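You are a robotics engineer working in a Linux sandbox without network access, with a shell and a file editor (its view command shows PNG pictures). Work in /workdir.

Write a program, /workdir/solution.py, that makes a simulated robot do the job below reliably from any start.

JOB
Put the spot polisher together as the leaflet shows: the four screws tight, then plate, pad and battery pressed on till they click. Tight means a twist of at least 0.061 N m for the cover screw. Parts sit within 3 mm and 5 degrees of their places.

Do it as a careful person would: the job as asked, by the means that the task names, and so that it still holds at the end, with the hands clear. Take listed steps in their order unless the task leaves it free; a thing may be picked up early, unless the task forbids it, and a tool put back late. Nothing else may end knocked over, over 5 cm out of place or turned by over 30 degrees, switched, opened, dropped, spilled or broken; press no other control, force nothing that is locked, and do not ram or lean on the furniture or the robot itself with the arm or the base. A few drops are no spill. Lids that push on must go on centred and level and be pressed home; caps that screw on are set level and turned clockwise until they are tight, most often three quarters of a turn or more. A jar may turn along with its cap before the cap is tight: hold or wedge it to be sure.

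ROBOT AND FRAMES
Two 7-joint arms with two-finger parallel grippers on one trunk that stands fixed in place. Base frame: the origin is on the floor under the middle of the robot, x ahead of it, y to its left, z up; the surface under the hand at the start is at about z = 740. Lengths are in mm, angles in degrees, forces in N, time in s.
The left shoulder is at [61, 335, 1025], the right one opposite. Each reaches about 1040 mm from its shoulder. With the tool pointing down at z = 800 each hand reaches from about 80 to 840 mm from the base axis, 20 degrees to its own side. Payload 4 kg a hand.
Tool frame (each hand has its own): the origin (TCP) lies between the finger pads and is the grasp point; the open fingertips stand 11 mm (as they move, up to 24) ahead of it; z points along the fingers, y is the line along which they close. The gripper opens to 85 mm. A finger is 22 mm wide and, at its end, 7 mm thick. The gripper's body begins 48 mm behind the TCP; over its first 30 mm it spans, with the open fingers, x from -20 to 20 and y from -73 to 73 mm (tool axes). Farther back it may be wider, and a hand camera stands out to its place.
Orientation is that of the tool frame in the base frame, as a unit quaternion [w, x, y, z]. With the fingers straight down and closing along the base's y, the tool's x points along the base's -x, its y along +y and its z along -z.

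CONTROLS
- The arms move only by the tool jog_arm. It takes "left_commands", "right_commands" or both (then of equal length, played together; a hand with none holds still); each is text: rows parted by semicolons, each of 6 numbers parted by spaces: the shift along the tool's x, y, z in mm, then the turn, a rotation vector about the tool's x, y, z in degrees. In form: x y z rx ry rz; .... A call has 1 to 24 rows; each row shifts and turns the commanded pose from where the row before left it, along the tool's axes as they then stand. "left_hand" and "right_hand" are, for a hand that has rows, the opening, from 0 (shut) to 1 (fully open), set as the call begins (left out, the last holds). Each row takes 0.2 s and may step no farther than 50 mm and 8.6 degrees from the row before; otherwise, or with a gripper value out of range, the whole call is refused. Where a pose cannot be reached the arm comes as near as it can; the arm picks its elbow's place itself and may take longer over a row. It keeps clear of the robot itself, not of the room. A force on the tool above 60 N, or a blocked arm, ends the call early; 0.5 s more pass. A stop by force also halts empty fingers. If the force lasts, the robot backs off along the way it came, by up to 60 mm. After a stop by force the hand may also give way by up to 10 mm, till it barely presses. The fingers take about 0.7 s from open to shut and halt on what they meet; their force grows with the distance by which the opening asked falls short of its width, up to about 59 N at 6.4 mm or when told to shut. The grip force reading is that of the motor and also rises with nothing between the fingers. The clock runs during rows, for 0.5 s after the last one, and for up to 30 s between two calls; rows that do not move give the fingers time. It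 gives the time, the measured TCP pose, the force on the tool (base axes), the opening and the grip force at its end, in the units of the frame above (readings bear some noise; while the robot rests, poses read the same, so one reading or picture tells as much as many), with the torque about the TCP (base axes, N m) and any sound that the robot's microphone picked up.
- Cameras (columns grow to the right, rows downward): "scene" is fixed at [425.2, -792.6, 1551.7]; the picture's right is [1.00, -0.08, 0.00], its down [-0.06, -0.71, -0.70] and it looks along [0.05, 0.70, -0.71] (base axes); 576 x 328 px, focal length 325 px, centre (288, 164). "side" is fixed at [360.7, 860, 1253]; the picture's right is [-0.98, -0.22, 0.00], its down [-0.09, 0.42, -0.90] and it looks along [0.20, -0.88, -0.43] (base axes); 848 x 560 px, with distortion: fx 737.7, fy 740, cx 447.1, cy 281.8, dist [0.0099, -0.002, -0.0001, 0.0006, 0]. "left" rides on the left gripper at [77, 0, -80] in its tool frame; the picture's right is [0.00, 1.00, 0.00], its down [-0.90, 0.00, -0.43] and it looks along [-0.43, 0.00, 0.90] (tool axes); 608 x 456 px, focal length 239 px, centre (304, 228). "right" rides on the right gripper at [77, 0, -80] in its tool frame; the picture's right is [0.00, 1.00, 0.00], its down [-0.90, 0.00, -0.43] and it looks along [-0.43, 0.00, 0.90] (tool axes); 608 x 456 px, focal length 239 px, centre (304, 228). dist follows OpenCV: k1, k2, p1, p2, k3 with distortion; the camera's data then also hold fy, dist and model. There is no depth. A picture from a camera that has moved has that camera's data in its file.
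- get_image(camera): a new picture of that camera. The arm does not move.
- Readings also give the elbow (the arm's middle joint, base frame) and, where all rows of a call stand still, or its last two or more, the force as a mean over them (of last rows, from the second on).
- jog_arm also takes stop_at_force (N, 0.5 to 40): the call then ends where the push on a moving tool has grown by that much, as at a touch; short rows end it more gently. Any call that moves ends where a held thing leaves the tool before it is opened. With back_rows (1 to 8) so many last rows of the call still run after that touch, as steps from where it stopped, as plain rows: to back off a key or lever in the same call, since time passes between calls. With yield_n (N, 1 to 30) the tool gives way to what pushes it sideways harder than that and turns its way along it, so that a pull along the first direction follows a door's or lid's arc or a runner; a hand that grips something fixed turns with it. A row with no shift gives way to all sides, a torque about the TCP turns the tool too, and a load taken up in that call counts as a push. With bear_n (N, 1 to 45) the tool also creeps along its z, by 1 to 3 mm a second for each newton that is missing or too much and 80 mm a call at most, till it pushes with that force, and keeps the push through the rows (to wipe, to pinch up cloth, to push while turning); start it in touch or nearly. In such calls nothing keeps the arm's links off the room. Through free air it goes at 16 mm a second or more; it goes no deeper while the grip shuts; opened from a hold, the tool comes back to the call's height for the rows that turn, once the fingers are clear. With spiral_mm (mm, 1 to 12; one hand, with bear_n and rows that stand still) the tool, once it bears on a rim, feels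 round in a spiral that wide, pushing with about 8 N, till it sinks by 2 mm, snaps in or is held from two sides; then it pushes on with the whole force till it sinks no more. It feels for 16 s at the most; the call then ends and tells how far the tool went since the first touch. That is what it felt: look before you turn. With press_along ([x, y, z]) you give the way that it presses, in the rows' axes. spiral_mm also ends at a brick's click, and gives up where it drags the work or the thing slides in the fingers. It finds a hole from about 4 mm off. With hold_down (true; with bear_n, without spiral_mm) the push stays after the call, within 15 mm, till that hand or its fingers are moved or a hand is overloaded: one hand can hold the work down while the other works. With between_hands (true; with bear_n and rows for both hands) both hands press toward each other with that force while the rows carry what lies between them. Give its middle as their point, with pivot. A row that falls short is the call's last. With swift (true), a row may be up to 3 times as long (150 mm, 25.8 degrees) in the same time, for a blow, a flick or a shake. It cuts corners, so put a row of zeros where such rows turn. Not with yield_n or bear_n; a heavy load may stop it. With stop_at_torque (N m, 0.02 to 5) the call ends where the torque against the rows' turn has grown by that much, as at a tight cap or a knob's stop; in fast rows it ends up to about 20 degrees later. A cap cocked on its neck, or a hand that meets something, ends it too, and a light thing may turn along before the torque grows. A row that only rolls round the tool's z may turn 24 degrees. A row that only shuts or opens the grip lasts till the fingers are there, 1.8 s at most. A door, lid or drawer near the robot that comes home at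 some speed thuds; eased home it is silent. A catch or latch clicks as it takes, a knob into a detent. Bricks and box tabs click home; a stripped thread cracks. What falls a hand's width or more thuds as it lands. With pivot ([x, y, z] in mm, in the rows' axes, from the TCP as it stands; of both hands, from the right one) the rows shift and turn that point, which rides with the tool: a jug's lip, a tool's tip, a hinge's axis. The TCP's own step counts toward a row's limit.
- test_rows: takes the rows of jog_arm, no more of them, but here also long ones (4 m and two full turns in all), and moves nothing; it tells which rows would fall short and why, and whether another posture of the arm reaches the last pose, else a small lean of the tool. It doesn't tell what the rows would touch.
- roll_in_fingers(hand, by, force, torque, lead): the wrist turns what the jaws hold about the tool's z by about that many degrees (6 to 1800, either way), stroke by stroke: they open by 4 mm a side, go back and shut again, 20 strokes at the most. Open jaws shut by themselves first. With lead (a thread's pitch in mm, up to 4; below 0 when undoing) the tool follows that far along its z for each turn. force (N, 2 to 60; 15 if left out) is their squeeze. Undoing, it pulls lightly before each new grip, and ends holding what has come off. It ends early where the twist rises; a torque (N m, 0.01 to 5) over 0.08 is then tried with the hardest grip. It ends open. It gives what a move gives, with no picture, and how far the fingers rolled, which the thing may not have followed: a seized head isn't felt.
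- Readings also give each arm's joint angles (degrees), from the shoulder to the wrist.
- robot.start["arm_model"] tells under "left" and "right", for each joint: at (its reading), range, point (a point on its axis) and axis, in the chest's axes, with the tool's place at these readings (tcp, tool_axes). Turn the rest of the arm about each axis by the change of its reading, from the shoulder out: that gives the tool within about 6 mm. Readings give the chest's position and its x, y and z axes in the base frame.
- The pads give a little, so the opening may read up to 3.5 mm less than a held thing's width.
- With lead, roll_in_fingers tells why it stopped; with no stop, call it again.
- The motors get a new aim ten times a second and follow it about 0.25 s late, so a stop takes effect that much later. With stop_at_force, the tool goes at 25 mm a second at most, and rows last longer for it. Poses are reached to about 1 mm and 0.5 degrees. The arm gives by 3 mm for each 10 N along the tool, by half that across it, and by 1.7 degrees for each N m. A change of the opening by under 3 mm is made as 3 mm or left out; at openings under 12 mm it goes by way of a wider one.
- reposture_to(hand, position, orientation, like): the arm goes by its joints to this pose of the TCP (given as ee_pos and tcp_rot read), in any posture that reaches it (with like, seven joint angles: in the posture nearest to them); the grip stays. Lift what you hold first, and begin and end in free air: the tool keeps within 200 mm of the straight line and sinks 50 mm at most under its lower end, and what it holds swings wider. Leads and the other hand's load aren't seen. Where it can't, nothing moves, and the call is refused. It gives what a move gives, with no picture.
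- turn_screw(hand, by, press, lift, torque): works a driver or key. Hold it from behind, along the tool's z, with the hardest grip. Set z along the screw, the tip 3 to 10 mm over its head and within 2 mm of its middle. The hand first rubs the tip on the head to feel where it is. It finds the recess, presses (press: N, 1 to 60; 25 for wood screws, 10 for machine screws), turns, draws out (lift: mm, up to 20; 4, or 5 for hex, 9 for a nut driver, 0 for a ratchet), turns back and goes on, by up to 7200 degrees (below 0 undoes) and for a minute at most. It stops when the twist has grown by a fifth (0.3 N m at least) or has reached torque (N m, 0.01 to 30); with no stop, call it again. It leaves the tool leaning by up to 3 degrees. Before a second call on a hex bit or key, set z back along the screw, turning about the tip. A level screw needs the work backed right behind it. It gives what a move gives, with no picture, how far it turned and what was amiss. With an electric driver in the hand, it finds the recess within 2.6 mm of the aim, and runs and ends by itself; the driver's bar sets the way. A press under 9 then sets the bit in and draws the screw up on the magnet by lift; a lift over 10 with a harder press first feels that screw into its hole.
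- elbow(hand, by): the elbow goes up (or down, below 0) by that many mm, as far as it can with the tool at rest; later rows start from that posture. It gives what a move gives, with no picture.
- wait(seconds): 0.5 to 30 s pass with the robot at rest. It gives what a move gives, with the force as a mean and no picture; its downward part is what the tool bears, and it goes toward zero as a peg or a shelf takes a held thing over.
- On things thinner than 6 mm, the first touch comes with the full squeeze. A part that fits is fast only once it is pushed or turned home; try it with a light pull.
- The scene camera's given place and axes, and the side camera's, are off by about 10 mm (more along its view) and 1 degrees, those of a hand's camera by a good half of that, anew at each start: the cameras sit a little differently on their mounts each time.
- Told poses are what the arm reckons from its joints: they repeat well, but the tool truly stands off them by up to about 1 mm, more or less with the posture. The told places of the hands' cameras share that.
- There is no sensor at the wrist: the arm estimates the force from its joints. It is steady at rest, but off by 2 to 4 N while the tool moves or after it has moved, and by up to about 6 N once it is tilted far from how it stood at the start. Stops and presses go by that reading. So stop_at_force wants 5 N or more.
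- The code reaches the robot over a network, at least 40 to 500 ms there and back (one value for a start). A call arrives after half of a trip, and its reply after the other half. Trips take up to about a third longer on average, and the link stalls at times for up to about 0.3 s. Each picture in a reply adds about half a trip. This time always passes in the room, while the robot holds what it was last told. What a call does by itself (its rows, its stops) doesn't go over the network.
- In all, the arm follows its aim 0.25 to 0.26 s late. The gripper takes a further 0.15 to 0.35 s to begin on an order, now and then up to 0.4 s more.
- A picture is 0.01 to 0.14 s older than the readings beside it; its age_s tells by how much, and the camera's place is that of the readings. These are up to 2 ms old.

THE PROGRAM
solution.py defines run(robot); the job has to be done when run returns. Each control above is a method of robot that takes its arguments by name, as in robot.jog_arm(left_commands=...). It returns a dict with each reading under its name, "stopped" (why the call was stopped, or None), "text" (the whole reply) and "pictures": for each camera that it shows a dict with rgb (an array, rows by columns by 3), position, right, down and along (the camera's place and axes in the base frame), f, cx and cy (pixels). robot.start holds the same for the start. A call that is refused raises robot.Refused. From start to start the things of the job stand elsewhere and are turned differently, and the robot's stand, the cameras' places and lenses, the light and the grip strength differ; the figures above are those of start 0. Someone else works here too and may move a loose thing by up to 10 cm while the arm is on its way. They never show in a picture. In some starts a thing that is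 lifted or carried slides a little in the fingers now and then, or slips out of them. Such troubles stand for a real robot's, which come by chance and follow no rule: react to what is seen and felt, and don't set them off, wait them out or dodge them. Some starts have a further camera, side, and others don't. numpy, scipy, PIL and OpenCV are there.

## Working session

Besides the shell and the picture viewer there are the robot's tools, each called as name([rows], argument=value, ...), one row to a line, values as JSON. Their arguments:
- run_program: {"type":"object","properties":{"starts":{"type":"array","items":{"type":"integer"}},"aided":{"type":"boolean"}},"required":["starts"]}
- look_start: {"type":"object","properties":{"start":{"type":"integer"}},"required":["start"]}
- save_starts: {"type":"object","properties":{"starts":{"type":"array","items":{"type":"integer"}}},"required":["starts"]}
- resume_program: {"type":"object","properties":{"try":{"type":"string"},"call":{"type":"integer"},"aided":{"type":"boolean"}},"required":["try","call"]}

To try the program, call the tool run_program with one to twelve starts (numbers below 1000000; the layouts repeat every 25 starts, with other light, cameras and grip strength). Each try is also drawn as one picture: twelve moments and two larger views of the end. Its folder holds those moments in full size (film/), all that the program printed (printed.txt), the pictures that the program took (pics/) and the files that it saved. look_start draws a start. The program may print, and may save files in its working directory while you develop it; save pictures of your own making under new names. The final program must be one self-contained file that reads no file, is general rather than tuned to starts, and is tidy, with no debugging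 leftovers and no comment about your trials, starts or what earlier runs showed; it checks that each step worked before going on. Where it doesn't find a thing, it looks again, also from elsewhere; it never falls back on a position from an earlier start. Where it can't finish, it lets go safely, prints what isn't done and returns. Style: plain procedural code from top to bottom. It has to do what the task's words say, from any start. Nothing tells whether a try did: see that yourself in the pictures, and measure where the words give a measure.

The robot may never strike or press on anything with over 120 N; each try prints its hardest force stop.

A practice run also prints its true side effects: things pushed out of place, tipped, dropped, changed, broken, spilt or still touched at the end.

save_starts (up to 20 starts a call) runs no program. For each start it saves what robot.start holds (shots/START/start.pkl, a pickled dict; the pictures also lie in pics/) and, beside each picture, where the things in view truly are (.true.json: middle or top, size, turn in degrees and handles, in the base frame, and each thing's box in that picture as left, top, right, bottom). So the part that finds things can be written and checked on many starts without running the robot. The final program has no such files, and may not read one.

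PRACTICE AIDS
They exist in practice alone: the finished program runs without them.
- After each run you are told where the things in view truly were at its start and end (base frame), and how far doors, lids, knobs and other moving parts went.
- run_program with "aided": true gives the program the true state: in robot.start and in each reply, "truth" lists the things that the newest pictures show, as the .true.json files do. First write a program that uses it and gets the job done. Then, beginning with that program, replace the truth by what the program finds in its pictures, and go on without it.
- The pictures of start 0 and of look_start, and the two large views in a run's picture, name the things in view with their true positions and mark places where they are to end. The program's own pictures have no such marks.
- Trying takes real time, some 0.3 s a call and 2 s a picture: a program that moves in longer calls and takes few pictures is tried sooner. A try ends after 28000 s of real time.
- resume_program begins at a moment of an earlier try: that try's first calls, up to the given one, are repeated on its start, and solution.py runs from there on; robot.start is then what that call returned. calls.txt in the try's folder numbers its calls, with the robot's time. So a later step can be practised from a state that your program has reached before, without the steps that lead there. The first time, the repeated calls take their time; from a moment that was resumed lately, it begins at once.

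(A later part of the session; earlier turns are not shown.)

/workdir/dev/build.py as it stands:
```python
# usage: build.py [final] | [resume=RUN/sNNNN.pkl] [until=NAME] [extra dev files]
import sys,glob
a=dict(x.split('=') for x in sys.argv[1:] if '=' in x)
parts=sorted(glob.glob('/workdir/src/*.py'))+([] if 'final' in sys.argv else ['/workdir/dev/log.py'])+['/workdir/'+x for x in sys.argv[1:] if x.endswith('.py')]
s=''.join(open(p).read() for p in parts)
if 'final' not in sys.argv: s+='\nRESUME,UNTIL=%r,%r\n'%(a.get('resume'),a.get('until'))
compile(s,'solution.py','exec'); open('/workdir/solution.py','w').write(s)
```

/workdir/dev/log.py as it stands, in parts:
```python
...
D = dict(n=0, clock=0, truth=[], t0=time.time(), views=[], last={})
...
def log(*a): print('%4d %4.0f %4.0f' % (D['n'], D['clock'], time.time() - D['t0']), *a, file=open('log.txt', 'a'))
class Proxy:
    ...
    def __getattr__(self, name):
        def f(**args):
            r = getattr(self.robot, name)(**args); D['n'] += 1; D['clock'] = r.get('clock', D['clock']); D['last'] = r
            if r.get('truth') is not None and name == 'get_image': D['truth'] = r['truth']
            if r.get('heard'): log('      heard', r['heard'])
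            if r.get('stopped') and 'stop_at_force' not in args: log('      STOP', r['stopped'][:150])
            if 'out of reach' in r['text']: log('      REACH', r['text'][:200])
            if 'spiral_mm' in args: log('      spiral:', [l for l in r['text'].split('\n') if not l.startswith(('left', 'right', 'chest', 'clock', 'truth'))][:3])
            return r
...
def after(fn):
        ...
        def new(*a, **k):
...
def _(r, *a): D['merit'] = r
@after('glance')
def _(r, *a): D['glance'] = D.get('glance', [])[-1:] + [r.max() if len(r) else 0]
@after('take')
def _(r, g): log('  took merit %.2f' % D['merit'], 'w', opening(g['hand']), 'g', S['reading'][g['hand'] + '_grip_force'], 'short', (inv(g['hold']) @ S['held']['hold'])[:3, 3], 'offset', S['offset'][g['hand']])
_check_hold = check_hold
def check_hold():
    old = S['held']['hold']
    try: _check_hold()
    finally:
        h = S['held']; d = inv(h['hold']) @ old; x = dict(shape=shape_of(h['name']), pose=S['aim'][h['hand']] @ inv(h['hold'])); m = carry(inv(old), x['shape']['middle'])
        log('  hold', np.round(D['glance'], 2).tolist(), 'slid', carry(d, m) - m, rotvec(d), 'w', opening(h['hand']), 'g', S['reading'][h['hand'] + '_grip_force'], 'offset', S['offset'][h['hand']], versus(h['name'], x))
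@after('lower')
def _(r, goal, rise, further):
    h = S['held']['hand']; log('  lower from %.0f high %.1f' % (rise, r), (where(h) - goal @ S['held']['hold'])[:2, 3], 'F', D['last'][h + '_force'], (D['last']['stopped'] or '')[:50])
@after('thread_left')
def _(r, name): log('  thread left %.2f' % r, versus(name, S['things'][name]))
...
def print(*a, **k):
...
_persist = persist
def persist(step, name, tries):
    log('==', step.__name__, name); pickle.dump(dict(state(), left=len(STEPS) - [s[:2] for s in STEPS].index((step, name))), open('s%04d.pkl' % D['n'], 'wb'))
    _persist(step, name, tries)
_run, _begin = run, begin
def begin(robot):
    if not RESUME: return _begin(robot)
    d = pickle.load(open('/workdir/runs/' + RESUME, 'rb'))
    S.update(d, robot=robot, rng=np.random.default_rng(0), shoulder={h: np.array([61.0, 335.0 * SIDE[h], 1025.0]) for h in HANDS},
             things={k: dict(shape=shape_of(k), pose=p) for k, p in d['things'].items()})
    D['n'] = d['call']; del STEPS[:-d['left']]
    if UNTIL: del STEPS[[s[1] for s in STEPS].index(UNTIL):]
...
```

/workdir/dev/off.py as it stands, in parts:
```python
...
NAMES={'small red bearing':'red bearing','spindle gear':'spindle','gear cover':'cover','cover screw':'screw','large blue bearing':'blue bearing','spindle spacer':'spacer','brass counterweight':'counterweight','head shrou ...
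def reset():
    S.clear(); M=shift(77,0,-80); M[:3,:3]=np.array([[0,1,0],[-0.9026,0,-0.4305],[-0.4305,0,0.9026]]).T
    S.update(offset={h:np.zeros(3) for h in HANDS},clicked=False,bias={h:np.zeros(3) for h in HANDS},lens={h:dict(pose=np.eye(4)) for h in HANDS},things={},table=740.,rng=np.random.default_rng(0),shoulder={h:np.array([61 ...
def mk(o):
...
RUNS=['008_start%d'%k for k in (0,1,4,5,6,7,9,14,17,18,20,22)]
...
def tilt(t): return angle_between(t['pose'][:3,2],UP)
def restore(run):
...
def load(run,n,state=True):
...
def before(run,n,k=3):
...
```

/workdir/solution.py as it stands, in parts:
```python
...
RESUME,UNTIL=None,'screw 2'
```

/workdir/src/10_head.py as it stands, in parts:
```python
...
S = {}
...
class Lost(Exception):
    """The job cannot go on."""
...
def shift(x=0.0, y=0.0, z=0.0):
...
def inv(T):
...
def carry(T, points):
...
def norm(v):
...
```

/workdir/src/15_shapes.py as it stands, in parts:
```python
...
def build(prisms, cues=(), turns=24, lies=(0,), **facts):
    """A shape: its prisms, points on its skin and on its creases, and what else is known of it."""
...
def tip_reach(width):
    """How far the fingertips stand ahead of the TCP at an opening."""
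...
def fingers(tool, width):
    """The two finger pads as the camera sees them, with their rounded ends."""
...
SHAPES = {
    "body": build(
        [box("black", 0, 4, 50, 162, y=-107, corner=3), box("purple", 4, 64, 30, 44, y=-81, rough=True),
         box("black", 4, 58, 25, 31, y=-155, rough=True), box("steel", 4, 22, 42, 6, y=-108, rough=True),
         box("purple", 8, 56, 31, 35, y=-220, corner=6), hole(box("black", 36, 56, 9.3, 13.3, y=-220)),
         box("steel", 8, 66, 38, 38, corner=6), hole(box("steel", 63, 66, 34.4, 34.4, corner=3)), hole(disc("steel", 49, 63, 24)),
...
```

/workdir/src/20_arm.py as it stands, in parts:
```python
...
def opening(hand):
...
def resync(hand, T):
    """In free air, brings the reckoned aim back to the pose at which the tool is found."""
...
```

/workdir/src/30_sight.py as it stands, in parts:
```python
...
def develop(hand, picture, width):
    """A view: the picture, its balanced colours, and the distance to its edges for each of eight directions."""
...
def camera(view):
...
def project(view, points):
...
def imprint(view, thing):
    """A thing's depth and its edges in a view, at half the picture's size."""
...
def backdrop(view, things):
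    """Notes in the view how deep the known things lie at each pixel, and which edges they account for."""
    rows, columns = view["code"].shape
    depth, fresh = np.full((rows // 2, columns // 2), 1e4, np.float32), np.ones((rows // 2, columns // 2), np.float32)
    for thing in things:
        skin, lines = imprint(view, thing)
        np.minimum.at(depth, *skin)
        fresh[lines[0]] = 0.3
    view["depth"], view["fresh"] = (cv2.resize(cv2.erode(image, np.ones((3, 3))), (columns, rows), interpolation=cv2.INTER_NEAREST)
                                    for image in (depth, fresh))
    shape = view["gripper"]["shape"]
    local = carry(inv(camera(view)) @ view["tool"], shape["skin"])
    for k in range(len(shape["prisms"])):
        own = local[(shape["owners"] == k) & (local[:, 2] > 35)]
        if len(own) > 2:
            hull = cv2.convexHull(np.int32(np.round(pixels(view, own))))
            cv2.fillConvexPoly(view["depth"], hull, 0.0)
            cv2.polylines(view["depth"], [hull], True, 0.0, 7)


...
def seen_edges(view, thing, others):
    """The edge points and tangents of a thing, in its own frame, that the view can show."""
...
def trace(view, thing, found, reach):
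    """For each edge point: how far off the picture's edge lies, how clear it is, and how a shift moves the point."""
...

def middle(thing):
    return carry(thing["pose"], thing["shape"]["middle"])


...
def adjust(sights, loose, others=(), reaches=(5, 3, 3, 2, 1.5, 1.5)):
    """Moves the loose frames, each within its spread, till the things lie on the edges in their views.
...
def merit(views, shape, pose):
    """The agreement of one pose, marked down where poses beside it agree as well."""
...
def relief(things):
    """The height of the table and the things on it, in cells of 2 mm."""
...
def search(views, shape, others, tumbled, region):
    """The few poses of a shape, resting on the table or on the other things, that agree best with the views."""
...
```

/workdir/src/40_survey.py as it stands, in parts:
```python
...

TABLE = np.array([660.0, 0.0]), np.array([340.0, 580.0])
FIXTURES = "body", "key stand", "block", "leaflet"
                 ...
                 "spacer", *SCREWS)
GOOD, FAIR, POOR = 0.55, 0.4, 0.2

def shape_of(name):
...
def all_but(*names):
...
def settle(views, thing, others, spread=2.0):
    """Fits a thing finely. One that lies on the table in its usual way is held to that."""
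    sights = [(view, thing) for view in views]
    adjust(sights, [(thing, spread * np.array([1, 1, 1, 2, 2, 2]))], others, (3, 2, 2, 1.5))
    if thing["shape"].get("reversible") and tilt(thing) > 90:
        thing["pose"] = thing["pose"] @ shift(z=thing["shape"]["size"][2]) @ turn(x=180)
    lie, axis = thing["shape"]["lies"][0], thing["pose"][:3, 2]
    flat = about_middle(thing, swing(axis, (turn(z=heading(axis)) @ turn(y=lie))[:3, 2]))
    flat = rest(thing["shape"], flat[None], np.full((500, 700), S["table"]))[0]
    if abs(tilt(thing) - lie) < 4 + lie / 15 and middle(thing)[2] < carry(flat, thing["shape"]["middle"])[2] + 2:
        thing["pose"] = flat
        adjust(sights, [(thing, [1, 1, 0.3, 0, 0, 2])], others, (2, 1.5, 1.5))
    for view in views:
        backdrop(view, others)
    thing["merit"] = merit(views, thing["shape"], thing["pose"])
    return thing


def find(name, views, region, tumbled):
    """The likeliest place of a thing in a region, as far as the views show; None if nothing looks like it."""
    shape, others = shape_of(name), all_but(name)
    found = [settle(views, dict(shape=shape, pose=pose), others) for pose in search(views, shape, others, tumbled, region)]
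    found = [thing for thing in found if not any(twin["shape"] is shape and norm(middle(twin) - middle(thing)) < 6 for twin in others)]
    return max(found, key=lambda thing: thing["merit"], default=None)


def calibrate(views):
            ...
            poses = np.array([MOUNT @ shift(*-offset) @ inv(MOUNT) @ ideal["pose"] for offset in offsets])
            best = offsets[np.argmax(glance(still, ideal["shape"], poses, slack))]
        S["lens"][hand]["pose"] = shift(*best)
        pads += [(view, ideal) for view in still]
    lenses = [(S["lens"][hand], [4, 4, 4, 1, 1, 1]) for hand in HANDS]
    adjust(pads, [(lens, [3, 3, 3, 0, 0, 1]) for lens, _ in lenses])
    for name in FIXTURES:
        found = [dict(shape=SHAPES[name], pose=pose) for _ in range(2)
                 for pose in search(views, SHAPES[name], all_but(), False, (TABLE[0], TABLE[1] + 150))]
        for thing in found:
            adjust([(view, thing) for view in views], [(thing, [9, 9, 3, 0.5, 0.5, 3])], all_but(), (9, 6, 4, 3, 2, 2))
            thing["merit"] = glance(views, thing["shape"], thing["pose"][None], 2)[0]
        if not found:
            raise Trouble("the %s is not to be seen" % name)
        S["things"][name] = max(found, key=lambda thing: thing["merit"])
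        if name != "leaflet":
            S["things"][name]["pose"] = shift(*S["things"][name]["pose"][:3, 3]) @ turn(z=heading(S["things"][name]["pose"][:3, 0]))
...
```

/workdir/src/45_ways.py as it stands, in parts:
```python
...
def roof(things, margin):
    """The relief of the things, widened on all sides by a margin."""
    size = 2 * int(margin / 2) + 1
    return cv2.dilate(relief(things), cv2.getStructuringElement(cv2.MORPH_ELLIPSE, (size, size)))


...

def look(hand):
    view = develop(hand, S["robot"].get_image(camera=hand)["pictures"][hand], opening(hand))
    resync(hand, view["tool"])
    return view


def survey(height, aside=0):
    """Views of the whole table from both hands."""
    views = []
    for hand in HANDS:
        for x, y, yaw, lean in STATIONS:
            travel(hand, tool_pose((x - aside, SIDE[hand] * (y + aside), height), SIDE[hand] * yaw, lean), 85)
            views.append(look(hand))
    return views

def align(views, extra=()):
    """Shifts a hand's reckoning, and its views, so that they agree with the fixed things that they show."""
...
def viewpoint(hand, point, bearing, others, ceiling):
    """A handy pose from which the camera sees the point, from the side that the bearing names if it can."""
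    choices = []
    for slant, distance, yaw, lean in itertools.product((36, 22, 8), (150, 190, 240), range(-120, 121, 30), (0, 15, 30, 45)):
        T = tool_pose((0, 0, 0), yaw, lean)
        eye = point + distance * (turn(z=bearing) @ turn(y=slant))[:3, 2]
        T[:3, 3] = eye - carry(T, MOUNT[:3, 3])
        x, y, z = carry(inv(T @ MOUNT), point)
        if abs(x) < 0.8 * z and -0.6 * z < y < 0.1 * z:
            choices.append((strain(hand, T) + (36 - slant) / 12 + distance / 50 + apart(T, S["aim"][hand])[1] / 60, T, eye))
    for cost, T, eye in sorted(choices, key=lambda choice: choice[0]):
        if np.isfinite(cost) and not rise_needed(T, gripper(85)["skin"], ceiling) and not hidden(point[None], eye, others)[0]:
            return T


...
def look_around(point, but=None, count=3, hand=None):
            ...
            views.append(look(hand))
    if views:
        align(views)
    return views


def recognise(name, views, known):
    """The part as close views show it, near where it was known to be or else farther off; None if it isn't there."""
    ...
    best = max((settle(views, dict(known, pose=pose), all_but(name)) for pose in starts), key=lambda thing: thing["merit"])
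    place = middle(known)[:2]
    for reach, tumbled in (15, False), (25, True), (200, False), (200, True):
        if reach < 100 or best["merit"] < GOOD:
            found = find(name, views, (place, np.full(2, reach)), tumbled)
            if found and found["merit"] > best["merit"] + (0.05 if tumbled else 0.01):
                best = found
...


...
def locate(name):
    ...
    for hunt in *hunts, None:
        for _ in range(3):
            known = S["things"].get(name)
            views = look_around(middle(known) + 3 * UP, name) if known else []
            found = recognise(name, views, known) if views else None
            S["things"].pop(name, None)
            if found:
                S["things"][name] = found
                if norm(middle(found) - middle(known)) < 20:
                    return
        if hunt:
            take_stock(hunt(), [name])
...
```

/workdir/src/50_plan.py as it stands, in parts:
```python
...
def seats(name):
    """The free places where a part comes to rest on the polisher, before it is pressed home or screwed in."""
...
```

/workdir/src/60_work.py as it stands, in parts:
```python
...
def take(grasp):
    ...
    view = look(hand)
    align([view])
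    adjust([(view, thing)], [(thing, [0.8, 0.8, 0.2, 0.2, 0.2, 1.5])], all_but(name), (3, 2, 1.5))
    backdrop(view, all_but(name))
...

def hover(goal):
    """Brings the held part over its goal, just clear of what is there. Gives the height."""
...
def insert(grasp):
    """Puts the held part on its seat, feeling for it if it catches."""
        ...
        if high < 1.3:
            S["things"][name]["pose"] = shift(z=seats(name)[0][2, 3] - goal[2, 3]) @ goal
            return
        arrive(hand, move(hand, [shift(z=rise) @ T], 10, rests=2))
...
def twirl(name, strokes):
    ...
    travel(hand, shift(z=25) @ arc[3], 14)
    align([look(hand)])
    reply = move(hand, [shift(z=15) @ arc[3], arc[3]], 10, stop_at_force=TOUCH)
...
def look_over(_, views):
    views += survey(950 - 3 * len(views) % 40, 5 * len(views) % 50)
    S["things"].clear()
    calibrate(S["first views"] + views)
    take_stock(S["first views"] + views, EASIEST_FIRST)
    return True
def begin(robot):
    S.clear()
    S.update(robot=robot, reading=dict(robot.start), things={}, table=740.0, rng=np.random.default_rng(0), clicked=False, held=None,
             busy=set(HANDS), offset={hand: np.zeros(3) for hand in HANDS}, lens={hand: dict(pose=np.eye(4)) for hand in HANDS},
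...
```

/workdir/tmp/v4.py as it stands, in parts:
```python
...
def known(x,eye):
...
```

View /workdir/tmp/a.png

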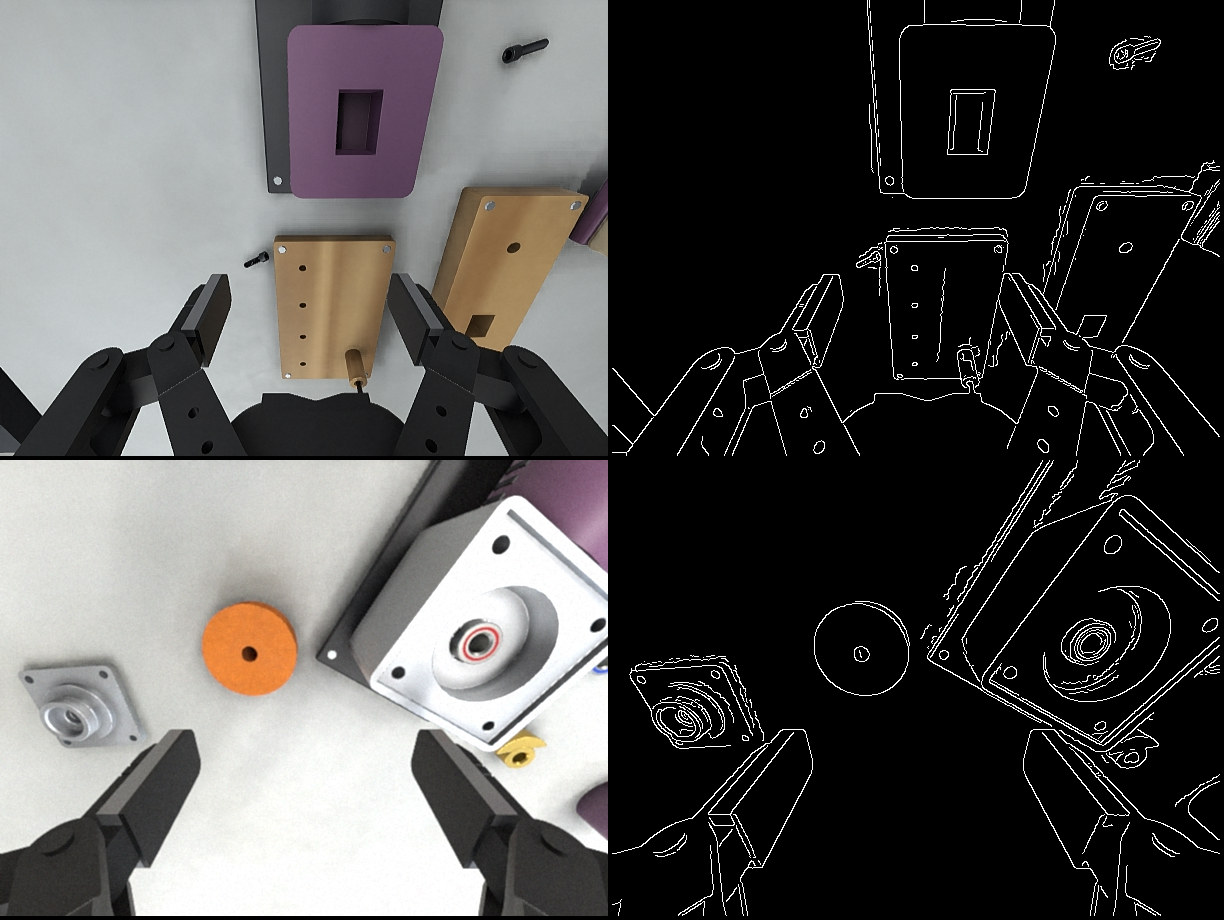

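```bash
cd /workdir && cat > tmp/t4.py <<'E'
exec(open('/workdir/dev/off.py').read())
import re
def feats(V,x,others):
    G=[];
    for v in V:
        backdrop(v,others)
        f=seen_edges(v,x,others)
        if len(f)<6: continue
        off,clear,_=trace(v,x,f,1.5)
        uv=project(v,carry(x['pose'],f[:,:3])); al=project(v,carry(x['pose'],f[:,:3]+.1*f[:,3:]))-uv
        fr=v['fresh'][np.int32(uv[:,1]+.5),np.int32(uv[:,0]+.5)]
        G.append(dict(off=off,clear=clear,fresh=fr,ang=np.arctan2(al[:,1],al[:,0]),scale=v['f']/norm(camera(v)[:3,3]-middle(x))))
    return G
out=[]
k=int(sys.argv[1])
if k==0:
  for run in RUNS:
    V=restore(run)
    for name,x in list(S['things'].items()):
        if name in FIXTURES: continue
        for v in V: backdrop(v,all_but(name))
        out.append((run,name,'far',merit(V,x['shape'],x['pose']),feats(V,x,all_but(name))))
    for name in 'cover','spacer','spindle','screw 1':
        SHAPES['ghost']=shape_of(name)
        x=max(filter(None,[find('ghost',V,TABLE,t) for t in (False,True)]),key=lambda x:x['merit'])
        out.append((run,name,'ghostfar',x['merit'],feats(V,x,all_but()),middle(x)))
else:
  for run in ['016_start%d'%s for s in (0,6,15,20)]:
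    g=0
    for l in open(f'runs/{run}/log.txt'):
        m=re.match(r'\s*(\d+) .*seen (.*) 3 views',l)
        if not m: continue
        n,name=int(m[1]),m[2]; e=re.search(r'err \[(.*?)\]',l)
        V=before(run,n,3)
        if e and norm(np.array(e[1].split(),float))<3:
            x=recognise(name,V,S['things'][name])
            if x: out.append((run,name,'near' if middle(x)[2]<783 else 'seat',x['merit'],feats(V,x,all_but(name))))
        elif g<8:
            g+=1; P=S['things']['body']['pose']; 
            for nm in 'red bearing','spindle','cover':
                t=[t for v in V for t in v['truth'] if NAMES.get(t['name'])==nm]
                if nm==name: S['things'][nm]=dict(shape=SHAPES[nm],pose=P@SHAPES[nm]['seat'])
            for nm in 'cover','spacer','spindle','screw 1':
                SHAPES['ghost']=shape_of(nm)
                x=max(filter(None,[find('ghost',V,TABLE,t) for t in (False,True)]),key=lambda x:x['merit'],default=None)
                if x: out.append((run,nm,'ghost',x['merit'],feats(V,x,all_but()),middle(x)))
pickle.dump(out,open('tmp/feat%d.pkl'%k,'wb'))
E
(python3 tmp/t4.py 0 & python3 tmp/t4.py 1; wait) 2>&1 | tail -5
cat > tmp/t5.py <<'E'
import pickle,numpy as np
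O=pickle.load(open('tmp/feat0.pkl','rb'))+pickle.load(open('tmp/feat1.pkl','rb'))
def d1(G):
    if not G: return 0
    w=np.concatenate([np.full(len(g['off']),min(g['scale'],2)**2) for g in G]); h=np.concatenate([g['clear']*g['fresh']/(1+(g['off']/1.2)**4) for g in G])
    return (w@h)/w.sum()
def d2(G):
    if not G: return 0
    w=np.concatenate([np.full(len(g['off']),min(g['scale'],2)**2) for g in G]); h=np.concatenate([g['clear']**2*g['fresh']/(1+(g['off']/1.2)**4) for g in G])
    return (w@h)/w.sum()
for name in 'cover','spacer','spindle','screw','red':
  for kind in 'far','near','seat','ghostfar','ghost':
    R=[o for o in O if o[2]==kind and o[1].startswith(name)]
    if R:
        f=lambda a:' '.join('%.2f'%x for x in np.percentile(a,[0,10,50,90,100]))
        print('%-8s %-9s %3d | %s | %s | %s'%(name,kind,len(R),f([o[3] for o in R]),f([d1(o[4]) for o in R]),f([d2(o[4]) for o in R])))
E
python3 tmp/t5.py
```

```text
cover    far        12 | 0.70 0.74 0.78 0.85 0.87 | 0.51 0.52 0.65 0.68 0.72 | 0.33 0.34 0.50 0.53 0.58
cover    near        2 | 0.86 0.87 0.89 0.91 0.91 | 0.51 0.51 0.53 0.54 0.54 | 0.37 0.37 0.38 0.40 0.40
cover    ghostfar   12 | -0.03 0.05 0.27 0.44 0.47 | 0.14 0.15 0.32 0.47 0.53 | 0.06 0.06 0.23 0.39 0.41
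cover    ghost      32 | 0.19 0.27 0.37 0.52 0.68 | 0.11 0.15 0.21 0.44 0.49 | 0.04 0.06 0.11 0.32 0.42
spacer   far        12 | 0.73 0.82 0.86 0.88 0.89 | 0.63 0.67 0.70 0.75 0.75 | 0.48 0.51 0.56 0.62 0.63
spacer   ghostfar   12 | 0.13 0.19 0.24 0.45 0.49 | 0.15 0.16 0.20 0.47 0.49 | 0.05 0.07 0.11 0.38 0.42
spacer   ghost      32 | 0.19 0.22 0.36 0.52 0.61 | 0.10 0.16 0.22 0.32 0.44 | 0.04 0.07 0.13 0.19 0.28
spindle  far        12 | 0.59 0.67 0.72 0.80 0.81 | 0.46 0.47 0.56 0.65 0.66 | 0.30 0.31 0.38 0.50 0.51
spindle  near        6 | 0.76 0.76 0.78 0.82 0.83 | 0.39 0.41 0.45 0.49 0.51 | 0.26 0.28 0.32 0.34 0.35
spindle  seat        1 | 0.42 0.42 0.42 0.42 0.42 | 0.22 0.22 0.22 0.22 0.22 | 0.14 0.14 0.14 0.14 0.14
spindle  ghostfar   12 | 0.18 0.22 0.35 0.49 0.51 | 0.12 0.15 0.24 0.30 0.31 | 0.05 0.06 0.15 0.21 0.21
spindle  ghost      32 | 0.20 0.27 0.36 0.48 0.79 | 0.10 0.13 0.17 0.32 0.43 | 0.05 0.06 0.10 0.22 0.26
screw    far        47 | 0.06 0.41 0.64 0.71 0.76 | 0.08 0.48 0.72 0.79 0.80 | 0.03 0.36 0.58 0.66 0.68
screw    ghostfar   12 | 0.33 0.34 0.38 0.50 0.65 | 0.14 0.15 0.40 0.47 0.75 | 0.05 0.06 0.30 0.34 0.62
screw    ghost      30 | 0.04 0.22 0.44 0.58 0.66 | 0.13 0.17 0.27 0.41 0.64 | 0.06 0.07 0.16 0.29 0.52
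red      far        12 | 0.67 0.67 0.74 0.84 0.85 | 0.53 0.56 0.63 0.69 0.74 | 0.38 0.38 0.48 0.56 0.61
red      near        6 | 0.83 0.84 0.88 0.91 0.93 | 0.40 0.42 0.48 0.58 0.62 | 0.25 0.28 0.34 0.44 0.49
red      seat        4 | 0.47 0.48 0.50 0.50 0.50 | 0.27 0.27 0.28 0.31 0.32 | 0.19 0.20 0.21 0.23 0.24
```

```bash
cd /workdir && cat > dev/ed.py <<'E'
def sub(f,a,b):
    f='/workdir/src/'+f if '/' not in f else f
    s=open(f).read(); assert s.count(a)==1,(f,a[:60],s.count(a)); open(f,'w').write(s.replace(a,b))
def func(f,name,new):
    import re
    f='/workdir/src/'+f if '/' not in f else f
    s=open(f).read(); m=re.search(r'^def %s\(.*?(?=^\S|\Z)'%name,s,re.S|re.M); assert m,name
    tail=m[0][len(m[0].rstrip('\n')):]
    open(f,'w').write(s[:m.start()]+(new.strip('\n')+tail if new else '')+s[m.end():])
E
python3 - <<'E'
import sys; sys.path.insert(0,'dev')
from ed import *
sub('30_sight.py','''    for thing in things:
        skin, lines = imprint(view, thing)
        np.minimum.at(depth, *skin)
        fresh[lines[0]] = 0.3
    view["depth"], view["fresh"] = (cv2.resize(cv2.erode(image, np.ones((3, 3))), (columns, rows), interpolation=cv2.INTER_NEAREST)
                                    for image in (depth, fresh))
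''','''    for thing in things:
        np.minimum.at(depth, *imprint(view, thing)[0])
    depth = cv2.erode(depth, np.ones((3, 3)))
    farthest = cv2.dilate(depth, np.ones((3, 3)))
    for thing in things:
        at, depths = imprint(view, thing)[1]
        fresh[tuple(index[depths < farthest[at] + 7] for index in at)] = 0.3
    view["depth"], view["fresh"] = (cv2.resize(image, (columns, rows), interpolation=cv2.INTER_NEAREST)
                                    for image in (depth, cv2.erode(fresh, np.ones((3, 3)))))
''')
sub('30_sight.py','''def middle(thing):''','''def clarity(views, thing, others):
    """How strong, on the whole, the pictures' edges are along those of a thing."""
    total, count = 0.0, 1e-6
    for view in views:
        found = seen_edges(view, thing, others)
        if len(found) > 5:
            off, clear, _ = trace(view, thing, found, 1.5)
            weight = max(norm(camera(view)[:3, 3] - middle(thing)), 120) ** -2
            total, count = total + weight * (clear / (1 + (off / 1.2) ** 4)).sum(), count + weight * len(found)
    return total / count


def middle(thing):''')
E
cat > tmp/t6.py <<'E'
exec(open('/workdir/dev/off.py').read())
order=['red bearing','spindle','cover','screw 1','blue bearing']
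for run,n,k in (('016_start0',57,0),('016_start6',81,0),('016_start15',56,0),('016_start20',80,0),('016_start0',85,1),('016_start15',84,1),('016_start20',132,1),('016_start20',167,2)):
    V=before(run,n); B=S['things']['body']['pose']
    for v in V: align([v])
    s='%s %d'%(run[9:],n)
    for j,name in enumerate(order):
        if j<k or j>k+1+(k==2): continue
        P=seats(name)[0]; x=settle(V,dict(shape=shape_of(name),pose=P.copy()),all_but(name))
        s+=' | %s %s m%.2f c%.2f d%s t%.1f'%(name[:4],'THERE' if j==k else 'absent',x['merit'],clarity(V,x,all_but(name)),np.round(middle(x)-carry(P,x['shape']['middle']),1),tilt(x))
        if j==k: S['things'][name]=dict(shape=shape_of(name),pose=P)
    print(s)
E
python3 tmp/t6.py
```

```text
0 57 | red  THERE m0.49 c0.57 d[ 0.1 -0.  -0.4] t0.9 | spin absent m0.25 c0.23 d[ 0.4 -0.2 -3.3] t0.5
6 81 | red  THERE m0.57 c0.44 d[ 0.  -0.1 -0.3] t1.0 | spin absent m-0.01 c0.18 d[-0.2 -0.1 -0.1] t1.6
15 56 | red  THERE m0.54 c0.55 d[-0. -0. -0.] t3.5 | spin absent m0.21 c0.23 d[ 0.  -0.1 -3.1] t1.0
20 80 | red  THERE m0.52 c0.54 d[-0.   0.5 -0.4] t3.1 | spin absent m0.19 c0.23 d[ 0.2 -0.1 -2.8] t0.8
0 85 | spin THERE m0.50 c0.53 d[ 0.4  0.6 -0.4] t0.3 | cove absent m0.19 c0.35 d[-0.4 -0.3 -0.7] t1.0
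15 84 | spin THERE m0.59 c0.51 d[-0.4  0.  -0.2] t0.1 | cove absent m0.22 c0.35 d[ 0.2 -0.8 -0.1] t1.2
20 132 | spin THERE m0.54 c0.45 d[-1.2  0.4  0.3] t0.5 | cove absent m0.18 c0.32 d[-0.5 -0.3 -0.3] t0.4
20 167 | cove THERE m0.22 c0.60 d[0.2 0.3 0.2] t0.7 | scre absent m-0.04 c0.36 d[0.5 0.1 1.9] t1.2 | blue absent m-0.12 c0.36 d[ 0.7  0.2 -1.7] t1.0
```

```bash
cd /workdir && (python3 tmp/t4.py 0 & python3 tmp/t4.py 1; wait) 2>&1 | tail -5
cat > tmp/t5.py <<'E'
import pickle,numpy as np
O=pickle.load(open('tmp/feat0.pkl','rb'))+pickle.load(open('tmp/feat1.pkl','rb'))
O=[o for o in O if not(o[2].startswith('ghost') and (abs(o[5][1])>540 or not 320<o[5][0]<960))]
def d1(G,fr=0):
    if not G: return 0
    w=np.concatenate([np.full(len(g['off']),min(g['scale'],2)**2) for g in G]); h=np.concatenate([g['clear']*g['fresh']**fr/(1+(g['off']/1.2)**4) for g in G])
    return (w@h)/w.sum()
for name in 'cover','spacer','spindle','screw','red','blue','count','batt','plate','shroud','pad':
  for kind in 'far','near','seat','ghostfar','ghost':
    R=[o for o in O if o[2]==kind and o[1].startswith(name)]
    if R:
        f=lambda a:' '.join('%.2f'%x for x in np.percentile(a,[0,10,50,90,100]))
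        print('%-8s %-9s %3d | %s | %s | %s'%(name,kind,len(R),f([o[3] for o in R]),f([(o[3]+d1(o[4]))/2 for o in R]),f([(o[3]+d1(o[4],.5))/2 for o in R])))
E
python3 tmp/t5.py
```

```text
cover    far        12 | 0.70 0.74 0.78 0.85 0.87 | 0.61 0.65 0.71 0.76 0.79 | 0.61 0.65 0.71 0.76 0.79
cover    near        2 | 0.86 0.87 0.89 0.91 0.91 | 0.69 0.69 0.71 0.72 0.73 | 0.69 0.69 0.71 0.72 0.73
cover    ghostfar    5 | 0.06 0.10 0.24 0.33 0.37 | 0.18 0.20 0.25 0.30 0.33 | 0.17 0.17 0.21 0.29 0.33
cover    ghost      20 | 0.19 0.21 0.31 0.40 0.49 | 0.21 0.22 0.28 0.35 0.55 | 0.18 0.19 0.27 0.33 0.50
spacer   far        12 | 0.75 0.81 0.85 0.88 0.88 | 0.69 0.75 0.78 0.81 0.81 | 0.69 0.75 0.77 0.81 0.81
spacer   ghostfar    9 | 0.19 0.20 0.22 0.36 0.45 | 0.23 0.24 0.29 0.38 0.47 | 0.21 0.21 0.23 0.35 0.47
spacer   ghost      24 | 0.22 0.26 0.39 0.50 0.61 | 0.18 0.26 0.32 0.40 0.48 | 0.18 0.25 0.31 0.37 0.48
spindle  far        12 | 0.60 0.64 0.72 0.80 0.82 | 0.58 0.58 0.65 0.72 0.74 | 0.55 0.57 0.65 0.72 0.74
spindle  near        6 | 0.73 0.75 0.77 0.81 0.82 | 0.59 0.59 0.60 0.65 0.66 | 0.59 0.59 0.60 0.65 0.66
spindle  seat        1 | 0.53 0.53 0.53 0.53 0.53 | 0.49 0.49 0.49 0.49 0.49 | 0.44 0.44 0.44 0.44 0.44
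spindle  ghostfar    3 | 0.18 0.18 0.19 0.23 0.24 | 0.19 0.19 0.20 0.21 0.21 | 0.16 0.16 0.18 0.20 0.20
spindle  ghost      21 | 0.25 0.27 0.34 0.44 0.81 | 0.23 0.24 0.29 0.38 0.62 | 0.21 0.22 0.26 0.38 0.62
screw    far        47 | -0.04 0.45 0.65 0.73 0.75 | 0.11 0.51 0.69 0.74 0.77 | 0.05 0.48 0.69 0.74 0.77
screw    ghostfar   10 | 0.22 0.27 0.35 0.48 0.48 | 0.29 0.29 0.39 0.46 0.61 | 0.26 0.27 0.35 0.43 0.61
screw    ghost      26 | 0.02 0.18 0.43 0.51 0.55 | 0.12 0.30 0.38 0.43 0.50 | 0.12 0.27 0.37 0.41 0.50
red      far        12 | 0.67 0.67 0.74 0.84 0.85 | 0.60 0.66 0.69 0.72 0.76 | 0.60 0.65 0.69 0.72 0.76
red      near        6 | 0.83 0.84 0.88 0.91 0.93 | 0.64 0.64 0.67 0.74 0.77 | 0.64 0.64 0.67 0.74 0.77
red      seat        4 | 0.53 0.54 0.56 0.59 0.60 | 0.51 0.52 0.55 0.56 0.56 | 0.46 0.47 0.48 0.49 0.49
blue     far        12 | 0.73 0.77 0.85 0.86 0.87 | 0.66 0.68 0.73 0.78 0.79 | 0.66 0.68 0.73 0.78 0.79
count    far        12 | 0.76 0.77 0.79 0.84 0.87 | 0.69 0.69 0.74 0.78 0.79 | 0.69 0.69 0.74 0.78 0.79
batt     far        12 | 0.58 0.61 0.74 0.84 0.86 | 0.50 0.52 0.64 0.72 0.73 | 0.49 0.52 0.63 0.72 0.73
plate    far        12 | 0.72 0.73 0.84 0.87 0.87 | 0.69 0.71 0.76 0.80 0.81 | 0.66 0.69 0.76 0.80 0.81
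shroud   far        12 | 0.79 0.83 0.85 0.88 0.88 | 0.68 0.72 0.74 0.76 0.76 | 0.68 0.72 0.74 0.76 0.76
pad      far        12 | 0.85 0.86 0.87 0.90 0.90 | 0.74 0.75 0.77 0.79 0.79 | 0.74 0.75 0.77 0.79 0.79
```

```bash
cd /workdir && python3 - <<'E'
import sys; sys.path.insert(0,'dev')
from ed import *
f='40_survey.py'
sub(f,"TABLE = np.array([660.0, 0.0]), np.array([340.0, 580.0])","TABLE = np.array([640.0, 0.0]), np.array([320.0, 540.0])")
sub(f,"GOOD, FAIR, POOR = 0.55, 0.4, 0.2","GOOD, FAIR, POOR = 0.55, 0.45, 0.2")
sub(f,'''    thing["merit"] = merit(views, thing["shape"], thing["pose"])
''','''    thing["merit"] = (merit(views, thing["shape"], thing["pose"]) + clarity(views, thing, others)) / 2
''')
sub(f,'''    found = [thing for thing in found if not any(twin["shape"] is shape and norm(middle(twin) - middle(thing)) < 6 for twin in others)]
''','''    found = [thing for thing in found if (np.abs(middle(thing)[:2] - TABLE[0]) < TABLE[1]).all()
             and not any(twin["shape"] is shape and norm(middle(twin) - middle(thing)) < 6 for twin in others)]
''')
sub(f,"(TABLE[0], TABLE[1] + 150)","(TABLE[0], TABLE[1] + 190)")
f='45_ways.py'
func(f,'align','')
func(f,'look','''
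def look(hand):
    """A view from a hand's camera. The fixed things that it shows correct the hand's reckoning."""
    view = develop(hand, S["robot"].get_image(camera=hand)["pictures"][hand], opening(hand))
    resync(hand, view["tool"])
    if S["things"]:
        reckoned = view["pose"]
        view["pose"] = shift(*-S["offset"][hand]) @ reckoned
        adjust([(view, S["things"][name]) for name in FIXTURES[:3]], [(view, [0.8, 0.8, 0.6, 0, 0, 0])], all_but(), (4, 2, 1.5, 1.5))
        change = shift(*(view["pose"] - reckoned)[:3, 3])
        S["offset"][hand], S["aim"][hand] = carry(change, S["offset"][hand]), change @ S["aim"][hand]
        view["tool"] = view["gripper"]["pose"] = change @ view["tool"]
    return view
''')
s=open('src/'+f).read(); open('src/'+f,'w').write(s.replace('\n\n\n\n\n\n','\n\n\n'))
sub(f,"    if views:\n        align(views)\n","")
sub(f,"-0.6 * z < y","-0.5 * z < y")
sub(f,'''    place = middle(known)[:2]
''','''    best["merit"] += 0.12 * known.get("placed", False)
    place = middle(known)[:2]
''')
sub(f,'''found["merit"] > best["merit"] + (0.05 if tumbled else 0.01):''','''found["merit"] > max(best["merit"] + (0.04 if tumbled else 0.01), GOOD * (reach > 100)):''')
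f='60_work.py'
sub(f,"    align([view])\n","")
s=open('src/'+f).read(); open('src/'+f,'w').write(s.replace('align([look(hand)])','look(hand)'))
func(f,'check_hold','''
def check_hold():
    """Finds from a picture how the hand stands to the polisher, and how the part sits in the fingers."""
    hand, name, hold = (S["held"][key] for key in ("hand", "name", "hold"))
    view = look(hand)
    if "soft" not in shape_of(name):
        thing = dict(shape=shape_of(name), pose=view["tool"] @ inv(hold), grip=view["tool"] @ shift(z=tip_reach(opening(hand)) - 5))
        adjust([(view, thing)], [(thing, [0.6, 0.2, 0.4, 0.3, 1, 2])], all_but(name), (3, 2, 1.5, 1.5))
        S["held"]["hold"] = inv(thing["pose"]) @ view["tool"]
''')
sub(f,'''    for _ in range(3):
        rise = hover(goal)''','''    for _ in range(2):
        rise = hover(goal)''')
sub(f,'''            S["things"][name]["pose"] = shift(z=seats(name)[0][2, 3] - goal[2, 3]) @ goal
''','''            S["things"][name].update(pose=shift(z=seats(name)[0][2, 3] - goal[2, 3]) @ goal, placed=True)
''')
sub(f,'''    views += survey(950 - 3 * len(views) % 40, 5 * len(views) % 50)
    S["things"].clear()
''','''    S["things"].clear()
    views += survey(950 - 3 * len(views) % 40, 5 * len(views) % 50)
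''')
f='/workdir/dev/log.py'
sub(f,"            if r.get('truth')","            if D['clock'] > D.get('deadline', 1e9): D['deadline'] = 1e9; raise Lost('dev timeout')\n            if r.get('truth')")
sub(f,"    _persist(step, name, tries)","    D['deadline'] = D['clock'] + (LIMIT if D['clock'] else 1e9); _persist(step, name, tries); D['deadline'] = 1e9")
sub(f,"np.round(D['glance'], 2).tolist(), ","")
sub(f,"""@after('glance')
def _(r, *a): D['glance'] = D.get('glance', [])[-1:] + [r.max() if len(r) else 0]
""","")
sub('/workdir/dev/build.py',"'\\nRESUME,UNTIL=%r,%r\\n'%(a.get('resume'),a.get('until'))","'\\nRESUME,UNTIL,LIMIT=%r,%r,%s\\n'%(a.get('resume'),a.get('until'),a.get('limit',400))")
E
sed -n 55,80p src/45_ways.py | head -5; grep -h -B2 -A1 "STOP\|REACH" runs/016_*/log.txt | grep -v "spiral\|sank" | cut -c1-230 | head -30; cat dev/tsurvey.py
```

```text
        thing["pose"] = where(hand) @ inv(held["hold"])
        if opening(hand) < min(0.45 * held["width"], held["width"] - 3) or S["reading"][hand + "_grip_force"] < 2:
            thing["pose"] = rest(thing["shape"], thing["pose"][None], relief(all_but(held["name"])))[0]
            S["held"] = None
            raise Trouble("the %s slipped out" % held["name"])
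 150  330  615 stock table 740.4 H [579.9  39.9 740.4] missing [] 0.84 2s
 159  344  639   seen spindle 3 views merit 0.69 [654.7  11.  762.8] tilt 105.9 hd -114 yaw 152.7 | err [ 74.7 -30.  -62.2] true tilt 0 yaw 114.0 3s
 167  364  679       STOP stopped in row 5 (left hand): the arm was blocked (hand on something outside); the commanded pose is now the measured one
 167  364  679 !! the left arm was stopped: stopped in row 5 (left hand): the arm was blocked (hand on something outside); the commanded pose is now the measured one; trying again
--
 188  386  711   seen spindle 3 views None 3s
 196  400  733 stock table 739.5 H [630.  140.3 739.5] missing [] 0.56 2s
 198  405  740       STOP stopped in row 7 (left hand): the arm was blocked (hand on something outside); the commanded pose is now the measured one
 198  405  740 !! the left arm was stopped: stopped in row 7 (left hand): the arm was blocked (hand on something outside); the commanded pose is now the measured one; trying again
--
 120  272  538   hold [0.31, 0.43] slid [2.  0.1 3.2] [-0.1 -5.8  0.1] w 9.9 g 58.8 offset [-0.2  0.3 -0. ] [579.7 190.6 839.3] tilt 5.8 hd -15 yaw 29.9 | err [-1.3  0.6 -2.7] true tilt 0 yaw -157.0
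 121  274  542   lower from 18 high 6.2 [ 1.1 -0.8] F [-2.1, 1.2, 0.6] stopped in row 4 (left hand): the force on the too
--
 124  319  627   hold [0.43, 0.43] slid [0.5 0.  0.3] [ 0.1 -1.   0.2] w 10.0 g 56.0 offset [ 1.9 -0.6  0.3] [625.8 138.3 842. ] tilt 1.0 hd 24 yaw -0.4 | err [-0.2  0.3  3. ] true tilt 1 yaw -67.0
 125  321  632   lower from 18 high 3.8 [4.6 1.1] F [-2.5, 1.7, 3.4] 
import os; os.environ['OMP_NUM_THREADS']=os.environ['OPENBLAS_NUM_THREADS']='1'
exec(open('/workdir/dev/off.py').read())
cv2.setNumThreads(1)
from multiprocessing import Pool
def one(run):
    reset(); V=lviews(run,'survey'); T=truths(V); F=true_fixture(T); t=time.time(); out=[]
    calibrate(V); t1=time.time()
    lf=[x for x in T if 'leaflet' in x['name']]
    o=run[4:]+' '+' '.join('%s %.2f'%((S['things'][k]['pose'][:3,3]-F[k]['pose'][:3,3]).round(0 if k!='body' else 1),S['things'][k]['merit']) for k in F)
    if lf: o+=' leaf %.2f %s %.0f'%(S['things']['leaflet']['merit'],(mid(S['things']['leaflet'])-lf[0]['centre']).round(0),wrap(heading(S['things']['leaflet']['pose'][:3,1])-lf[0]['yaw'],180))
    take_stock(V,EASIEST_FIRST); o+=' t %.0f %.0f\n    '%(t1-t,time.time()-t1)
    for k in EASIEST_FIRST:
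        x=S['things'].get(k)
        if not x: o+=' %s MISSING'%k; continue
        c=min([t for t in T if NAMES.get(t['name'])==k.rstrip(' 1234')],key=lambda t:norm(mid(x)-t['centre']))
        e=norm(mid(x)-c['centre']); de=tilt(x)-c['tilt']
        o+=' %s %.2f'%(k[:3],x['merit'])+(' ERR %s %.0f'%((mid(x)-c['centre']).round(0),de) if e>3.3 or abs(de)>7 else '')
    pickle.dump(dict(lens={h:S['lens'][h]['pose'] for h in HANDS},views=[v['pose'] for v in V],things={k:x['pose'] for k,x in S['things'].items()},table=S['table'],bias=S['bias']),open(f'/workdir/tmp/{run}.pkl','wb'))
    return o
if __name__=='__main__':
    runs=[r if '_' in r else '008_start'+r for r in sys.argv[1:]] or RUNS
    with Pool(2) as p:
        for o in p.imap(one,runs): print(o,flush=True)
```

```bash
cd /workdir && python3 - <<'E'
import sys; sys.path.insert(0,'dev')
from ed import *
f='45_ways.py'
sub(f,'''"""The relief of the things, widened on all sides by a margin."""''','''"""The relief of the things, and of those that went missing, widened on all sides by a margin."""''')
sub(f,"cv2.dilate(relief(things), ","cv2.dilate(relief(things + S[\"missed\"]), ")
sub(f,'''            S["things"].pop(name, None)
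            if found:
                S["things"][name] = found
                if norm(middle(found) - middle(known)) < 20:
                    return
''','''            if known:
                S["missed"].append(S["things"].pop(name))
            if found:
                S["things"][name] = found
                if norm(middle(found) - middle(known)) < 20:
                    return S["missed"].clear()
''')
sub('60_work.py','clicked=False, held=None,','clicked=False, held=None, missed=[],')
sub('/workdir/dev/log.py',"S.update(d, robot=robot,","S.update(d, missed=[], robot=robot,")
sub('/workdir/dev/off.py',"clicked=False,","clicked=False,missed=[],")
E
python3 dev/tsurvey.py 2>&1 | cut -c1-260
```

```text
start0 [-0.2  0.   0.4] 0.91 [-1. -0.  1.] 0.89 [-0. -0.  1.] 0.94 leaf 0.38 [-97. 102.  -3.] -11 t 12 28
     pad MISSING shr 0.74 bat 0.71 pla 0.78 cou 0.76 cov 0.71 blu 0.74 red 0.72 spi 0.66 spa 0.78 scr 0.72 scr 0.70 scr 0.69 scr 0.64
start1 [ 0.2 -0.5 -0.1] 0.90 [-0. -1. -0.] 0.88 [-0. -1. -0.] 0.94 leaf 0.61 [-169.  -50.    2.] -2 t 13 34
     pad MISSING shr 0.78 battery MISSING pla 0.82 cou 0.79 cov 0.76 blu 0.80 red 0.75 spi 0.65 spacer MISSING scr 0.75 scr 0.73 scr 0.73 scr 0.73
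start4 [ 0.7 -1.3  0.4] 0.90 [-1. -2.  1.] 0.86 [-0. -2.  1.] 0.92 leaf 0.54 [-162.    3.   -0.] -0 t 11 30
     pad 0.80 shroud MISSING bat 0.70 pla 0.71 counterweight MISSING cov 0.78 blu 0.78 red 0.71 spindle MISSING spa 0.82 scr 0.69 scr 0.67 scr 0.66 scr 0.51 ERR [103. -72.   3.] 21
start5 [ 0.1 -0.4  0.7] 0.84 [-0. -0.  1.] 0.82 [-0. -0.  1.] 0.94 leaf 0.50 [-62. -25.  -1.] 1 t 12 25
     pad 0.77 shr 0.75 bat 0.67 pla 0.73 cou 0.78 cov 0.75 blu 0.73 red 0.77 spindle MISSING spa 0.80 scr 0.71 scr 0.69 scr 0.63 screw 4 MISSING
start6 [-0.7 -0.6 -0.1] 0.81 [-2. -1.  0.] 0.95 [-2. -1.  0.] 0.94 leaf 0.40 [-177.   14.    5.] 0 t 12 25
     pad 0.76 shr 0.74 battery MISSING pla 0.78 cou 0.74 cov 0.65 blu 0.74 red 0.58 spi 0.71 spa 0.49 ERR [-66. -64. 271.] 84 scr 0.72 scr 0.71 scr 0.59 scr 0.47 ERR [ 164. -136.    5.] 32
start7 [-0.2 -0.5  0. ] 0.83 [-1. -1.  0.] 0.91 [-1. -1.  0.] 0.93 leaf 0.42 [-127.    4.   -6.] 10 t 11 33
     pad 0.77 shr 0.77 bat 0.67 plate MISSING cou 0.70 cov 0.69 blue bearing MISSING red 0.71 spi 0.58 spa 0.78 scr 0.71 scr 0.62 scr 0.67 scr 0.62
start9 [ 1.  -0.3 -0. ] 0.80 [ 1. -1.  0.] 0.93 [ 1. -1.  0.] 0.93 leaf 0.50 [-160.   -0.    1.] 1 t 13 28
     pad 0.79 shr 0.77 bat 0.66 pla 0.78 cou 0.46 ERR [124. 122.  11.] 63 cov 0.70 blue bearing MISSING red 0.71 spi 0.66 spa 0.78 scr 0.66 scr 0.64 scr 0.54 ERR [99. 54.  7.] 33 scr 0.49 ERR [100.  19.   5.] -24
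start14 [ 1.   0.1 -0.3] 0.86 [ 0. -0.  0.] 0.92 [ 0. -0.  1.] 0.94 leaf 0.49 [-154.  -25.   -1.] 4 t 12 23
     pad MISSING shr 0.75 bat 0.64 pla 0.75 cou 0.78 cov 0.75 blu 0.73 red 0.74 spi 0.62 spa 0.80 scr 0.62 scr 0.61 scr 0.58 scr 0.56
start17 [ 0.1  0.1 -0.2] 0.89 [-0.  0. -0.] 0.94 [ 0. -0. -1.] 0.95 leaf 0.50 [-172. -119.    1.] -1 t 12 30
     pad 0.81 shr 0.76 bat 0.75 plate MISSING counterweight MISSING cov 0.74 blu 0.80 red 0.79 spindle MISSING spa 0.83 scr 0.75 scr 0.69 scr 0.54 ERR [ 76. 169.   0.] 1 scr 0.52 ERR [85. 35.  5.] 29
start18 [ 0.9 -0.3 -0.5] 0.78 [ 2. -1. -0.] 0.93 [ 2. -1. -0.] 0.89 leaf 0.56 [-166.   28.    5.] 0 t 12 29
     pad 0.76 shr 0.74 bat 0.60 pla 0.76 cou 0.68 cover MISSING blu 0.69 red bearing MISSING spi 0.67 spa 0.78 scr 0.70 scr 0.69 scr 0.65 screw 4 MISSING
start20 [ 0.5 -0.3 -0.4] 0.80 [-0. -0. -0.] 0.91 [-0. -1. -0.] 0.92 leaf 0.49 [-150.  124.   -1.] 9 t 10 19
     pad 0.78 shroud MISSING bat 0.75 plate MISSING cou 0.69 cov 0.70 blu 0.67 red 0.67 spi 0.73 spa 0.71 scr 0.76 scr 0.73 scr 0.72 scr 0.72
start22 [ 0.9 -0.3  0.2] 0.89 [ 0. -1.  1.] 0.92 [ 1. -1.  1.] 0.94 leaf 0.61 [-163.   12.    1.] -0 t 10 30
     pad 0.78 shr 0.74 bat 0.68 plate MISSING cou 0.75 cov 0.68 blu 0.75 red 0.50 ERR [ 122. -107.    6.] 66 spindle MISSING spa 0.75 scr 0.64 screw 2 MISSING scr 0.48 ERR [116.  73.   6.] 29 scr 0.47 ERR [114.  46.   8.] -58
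```

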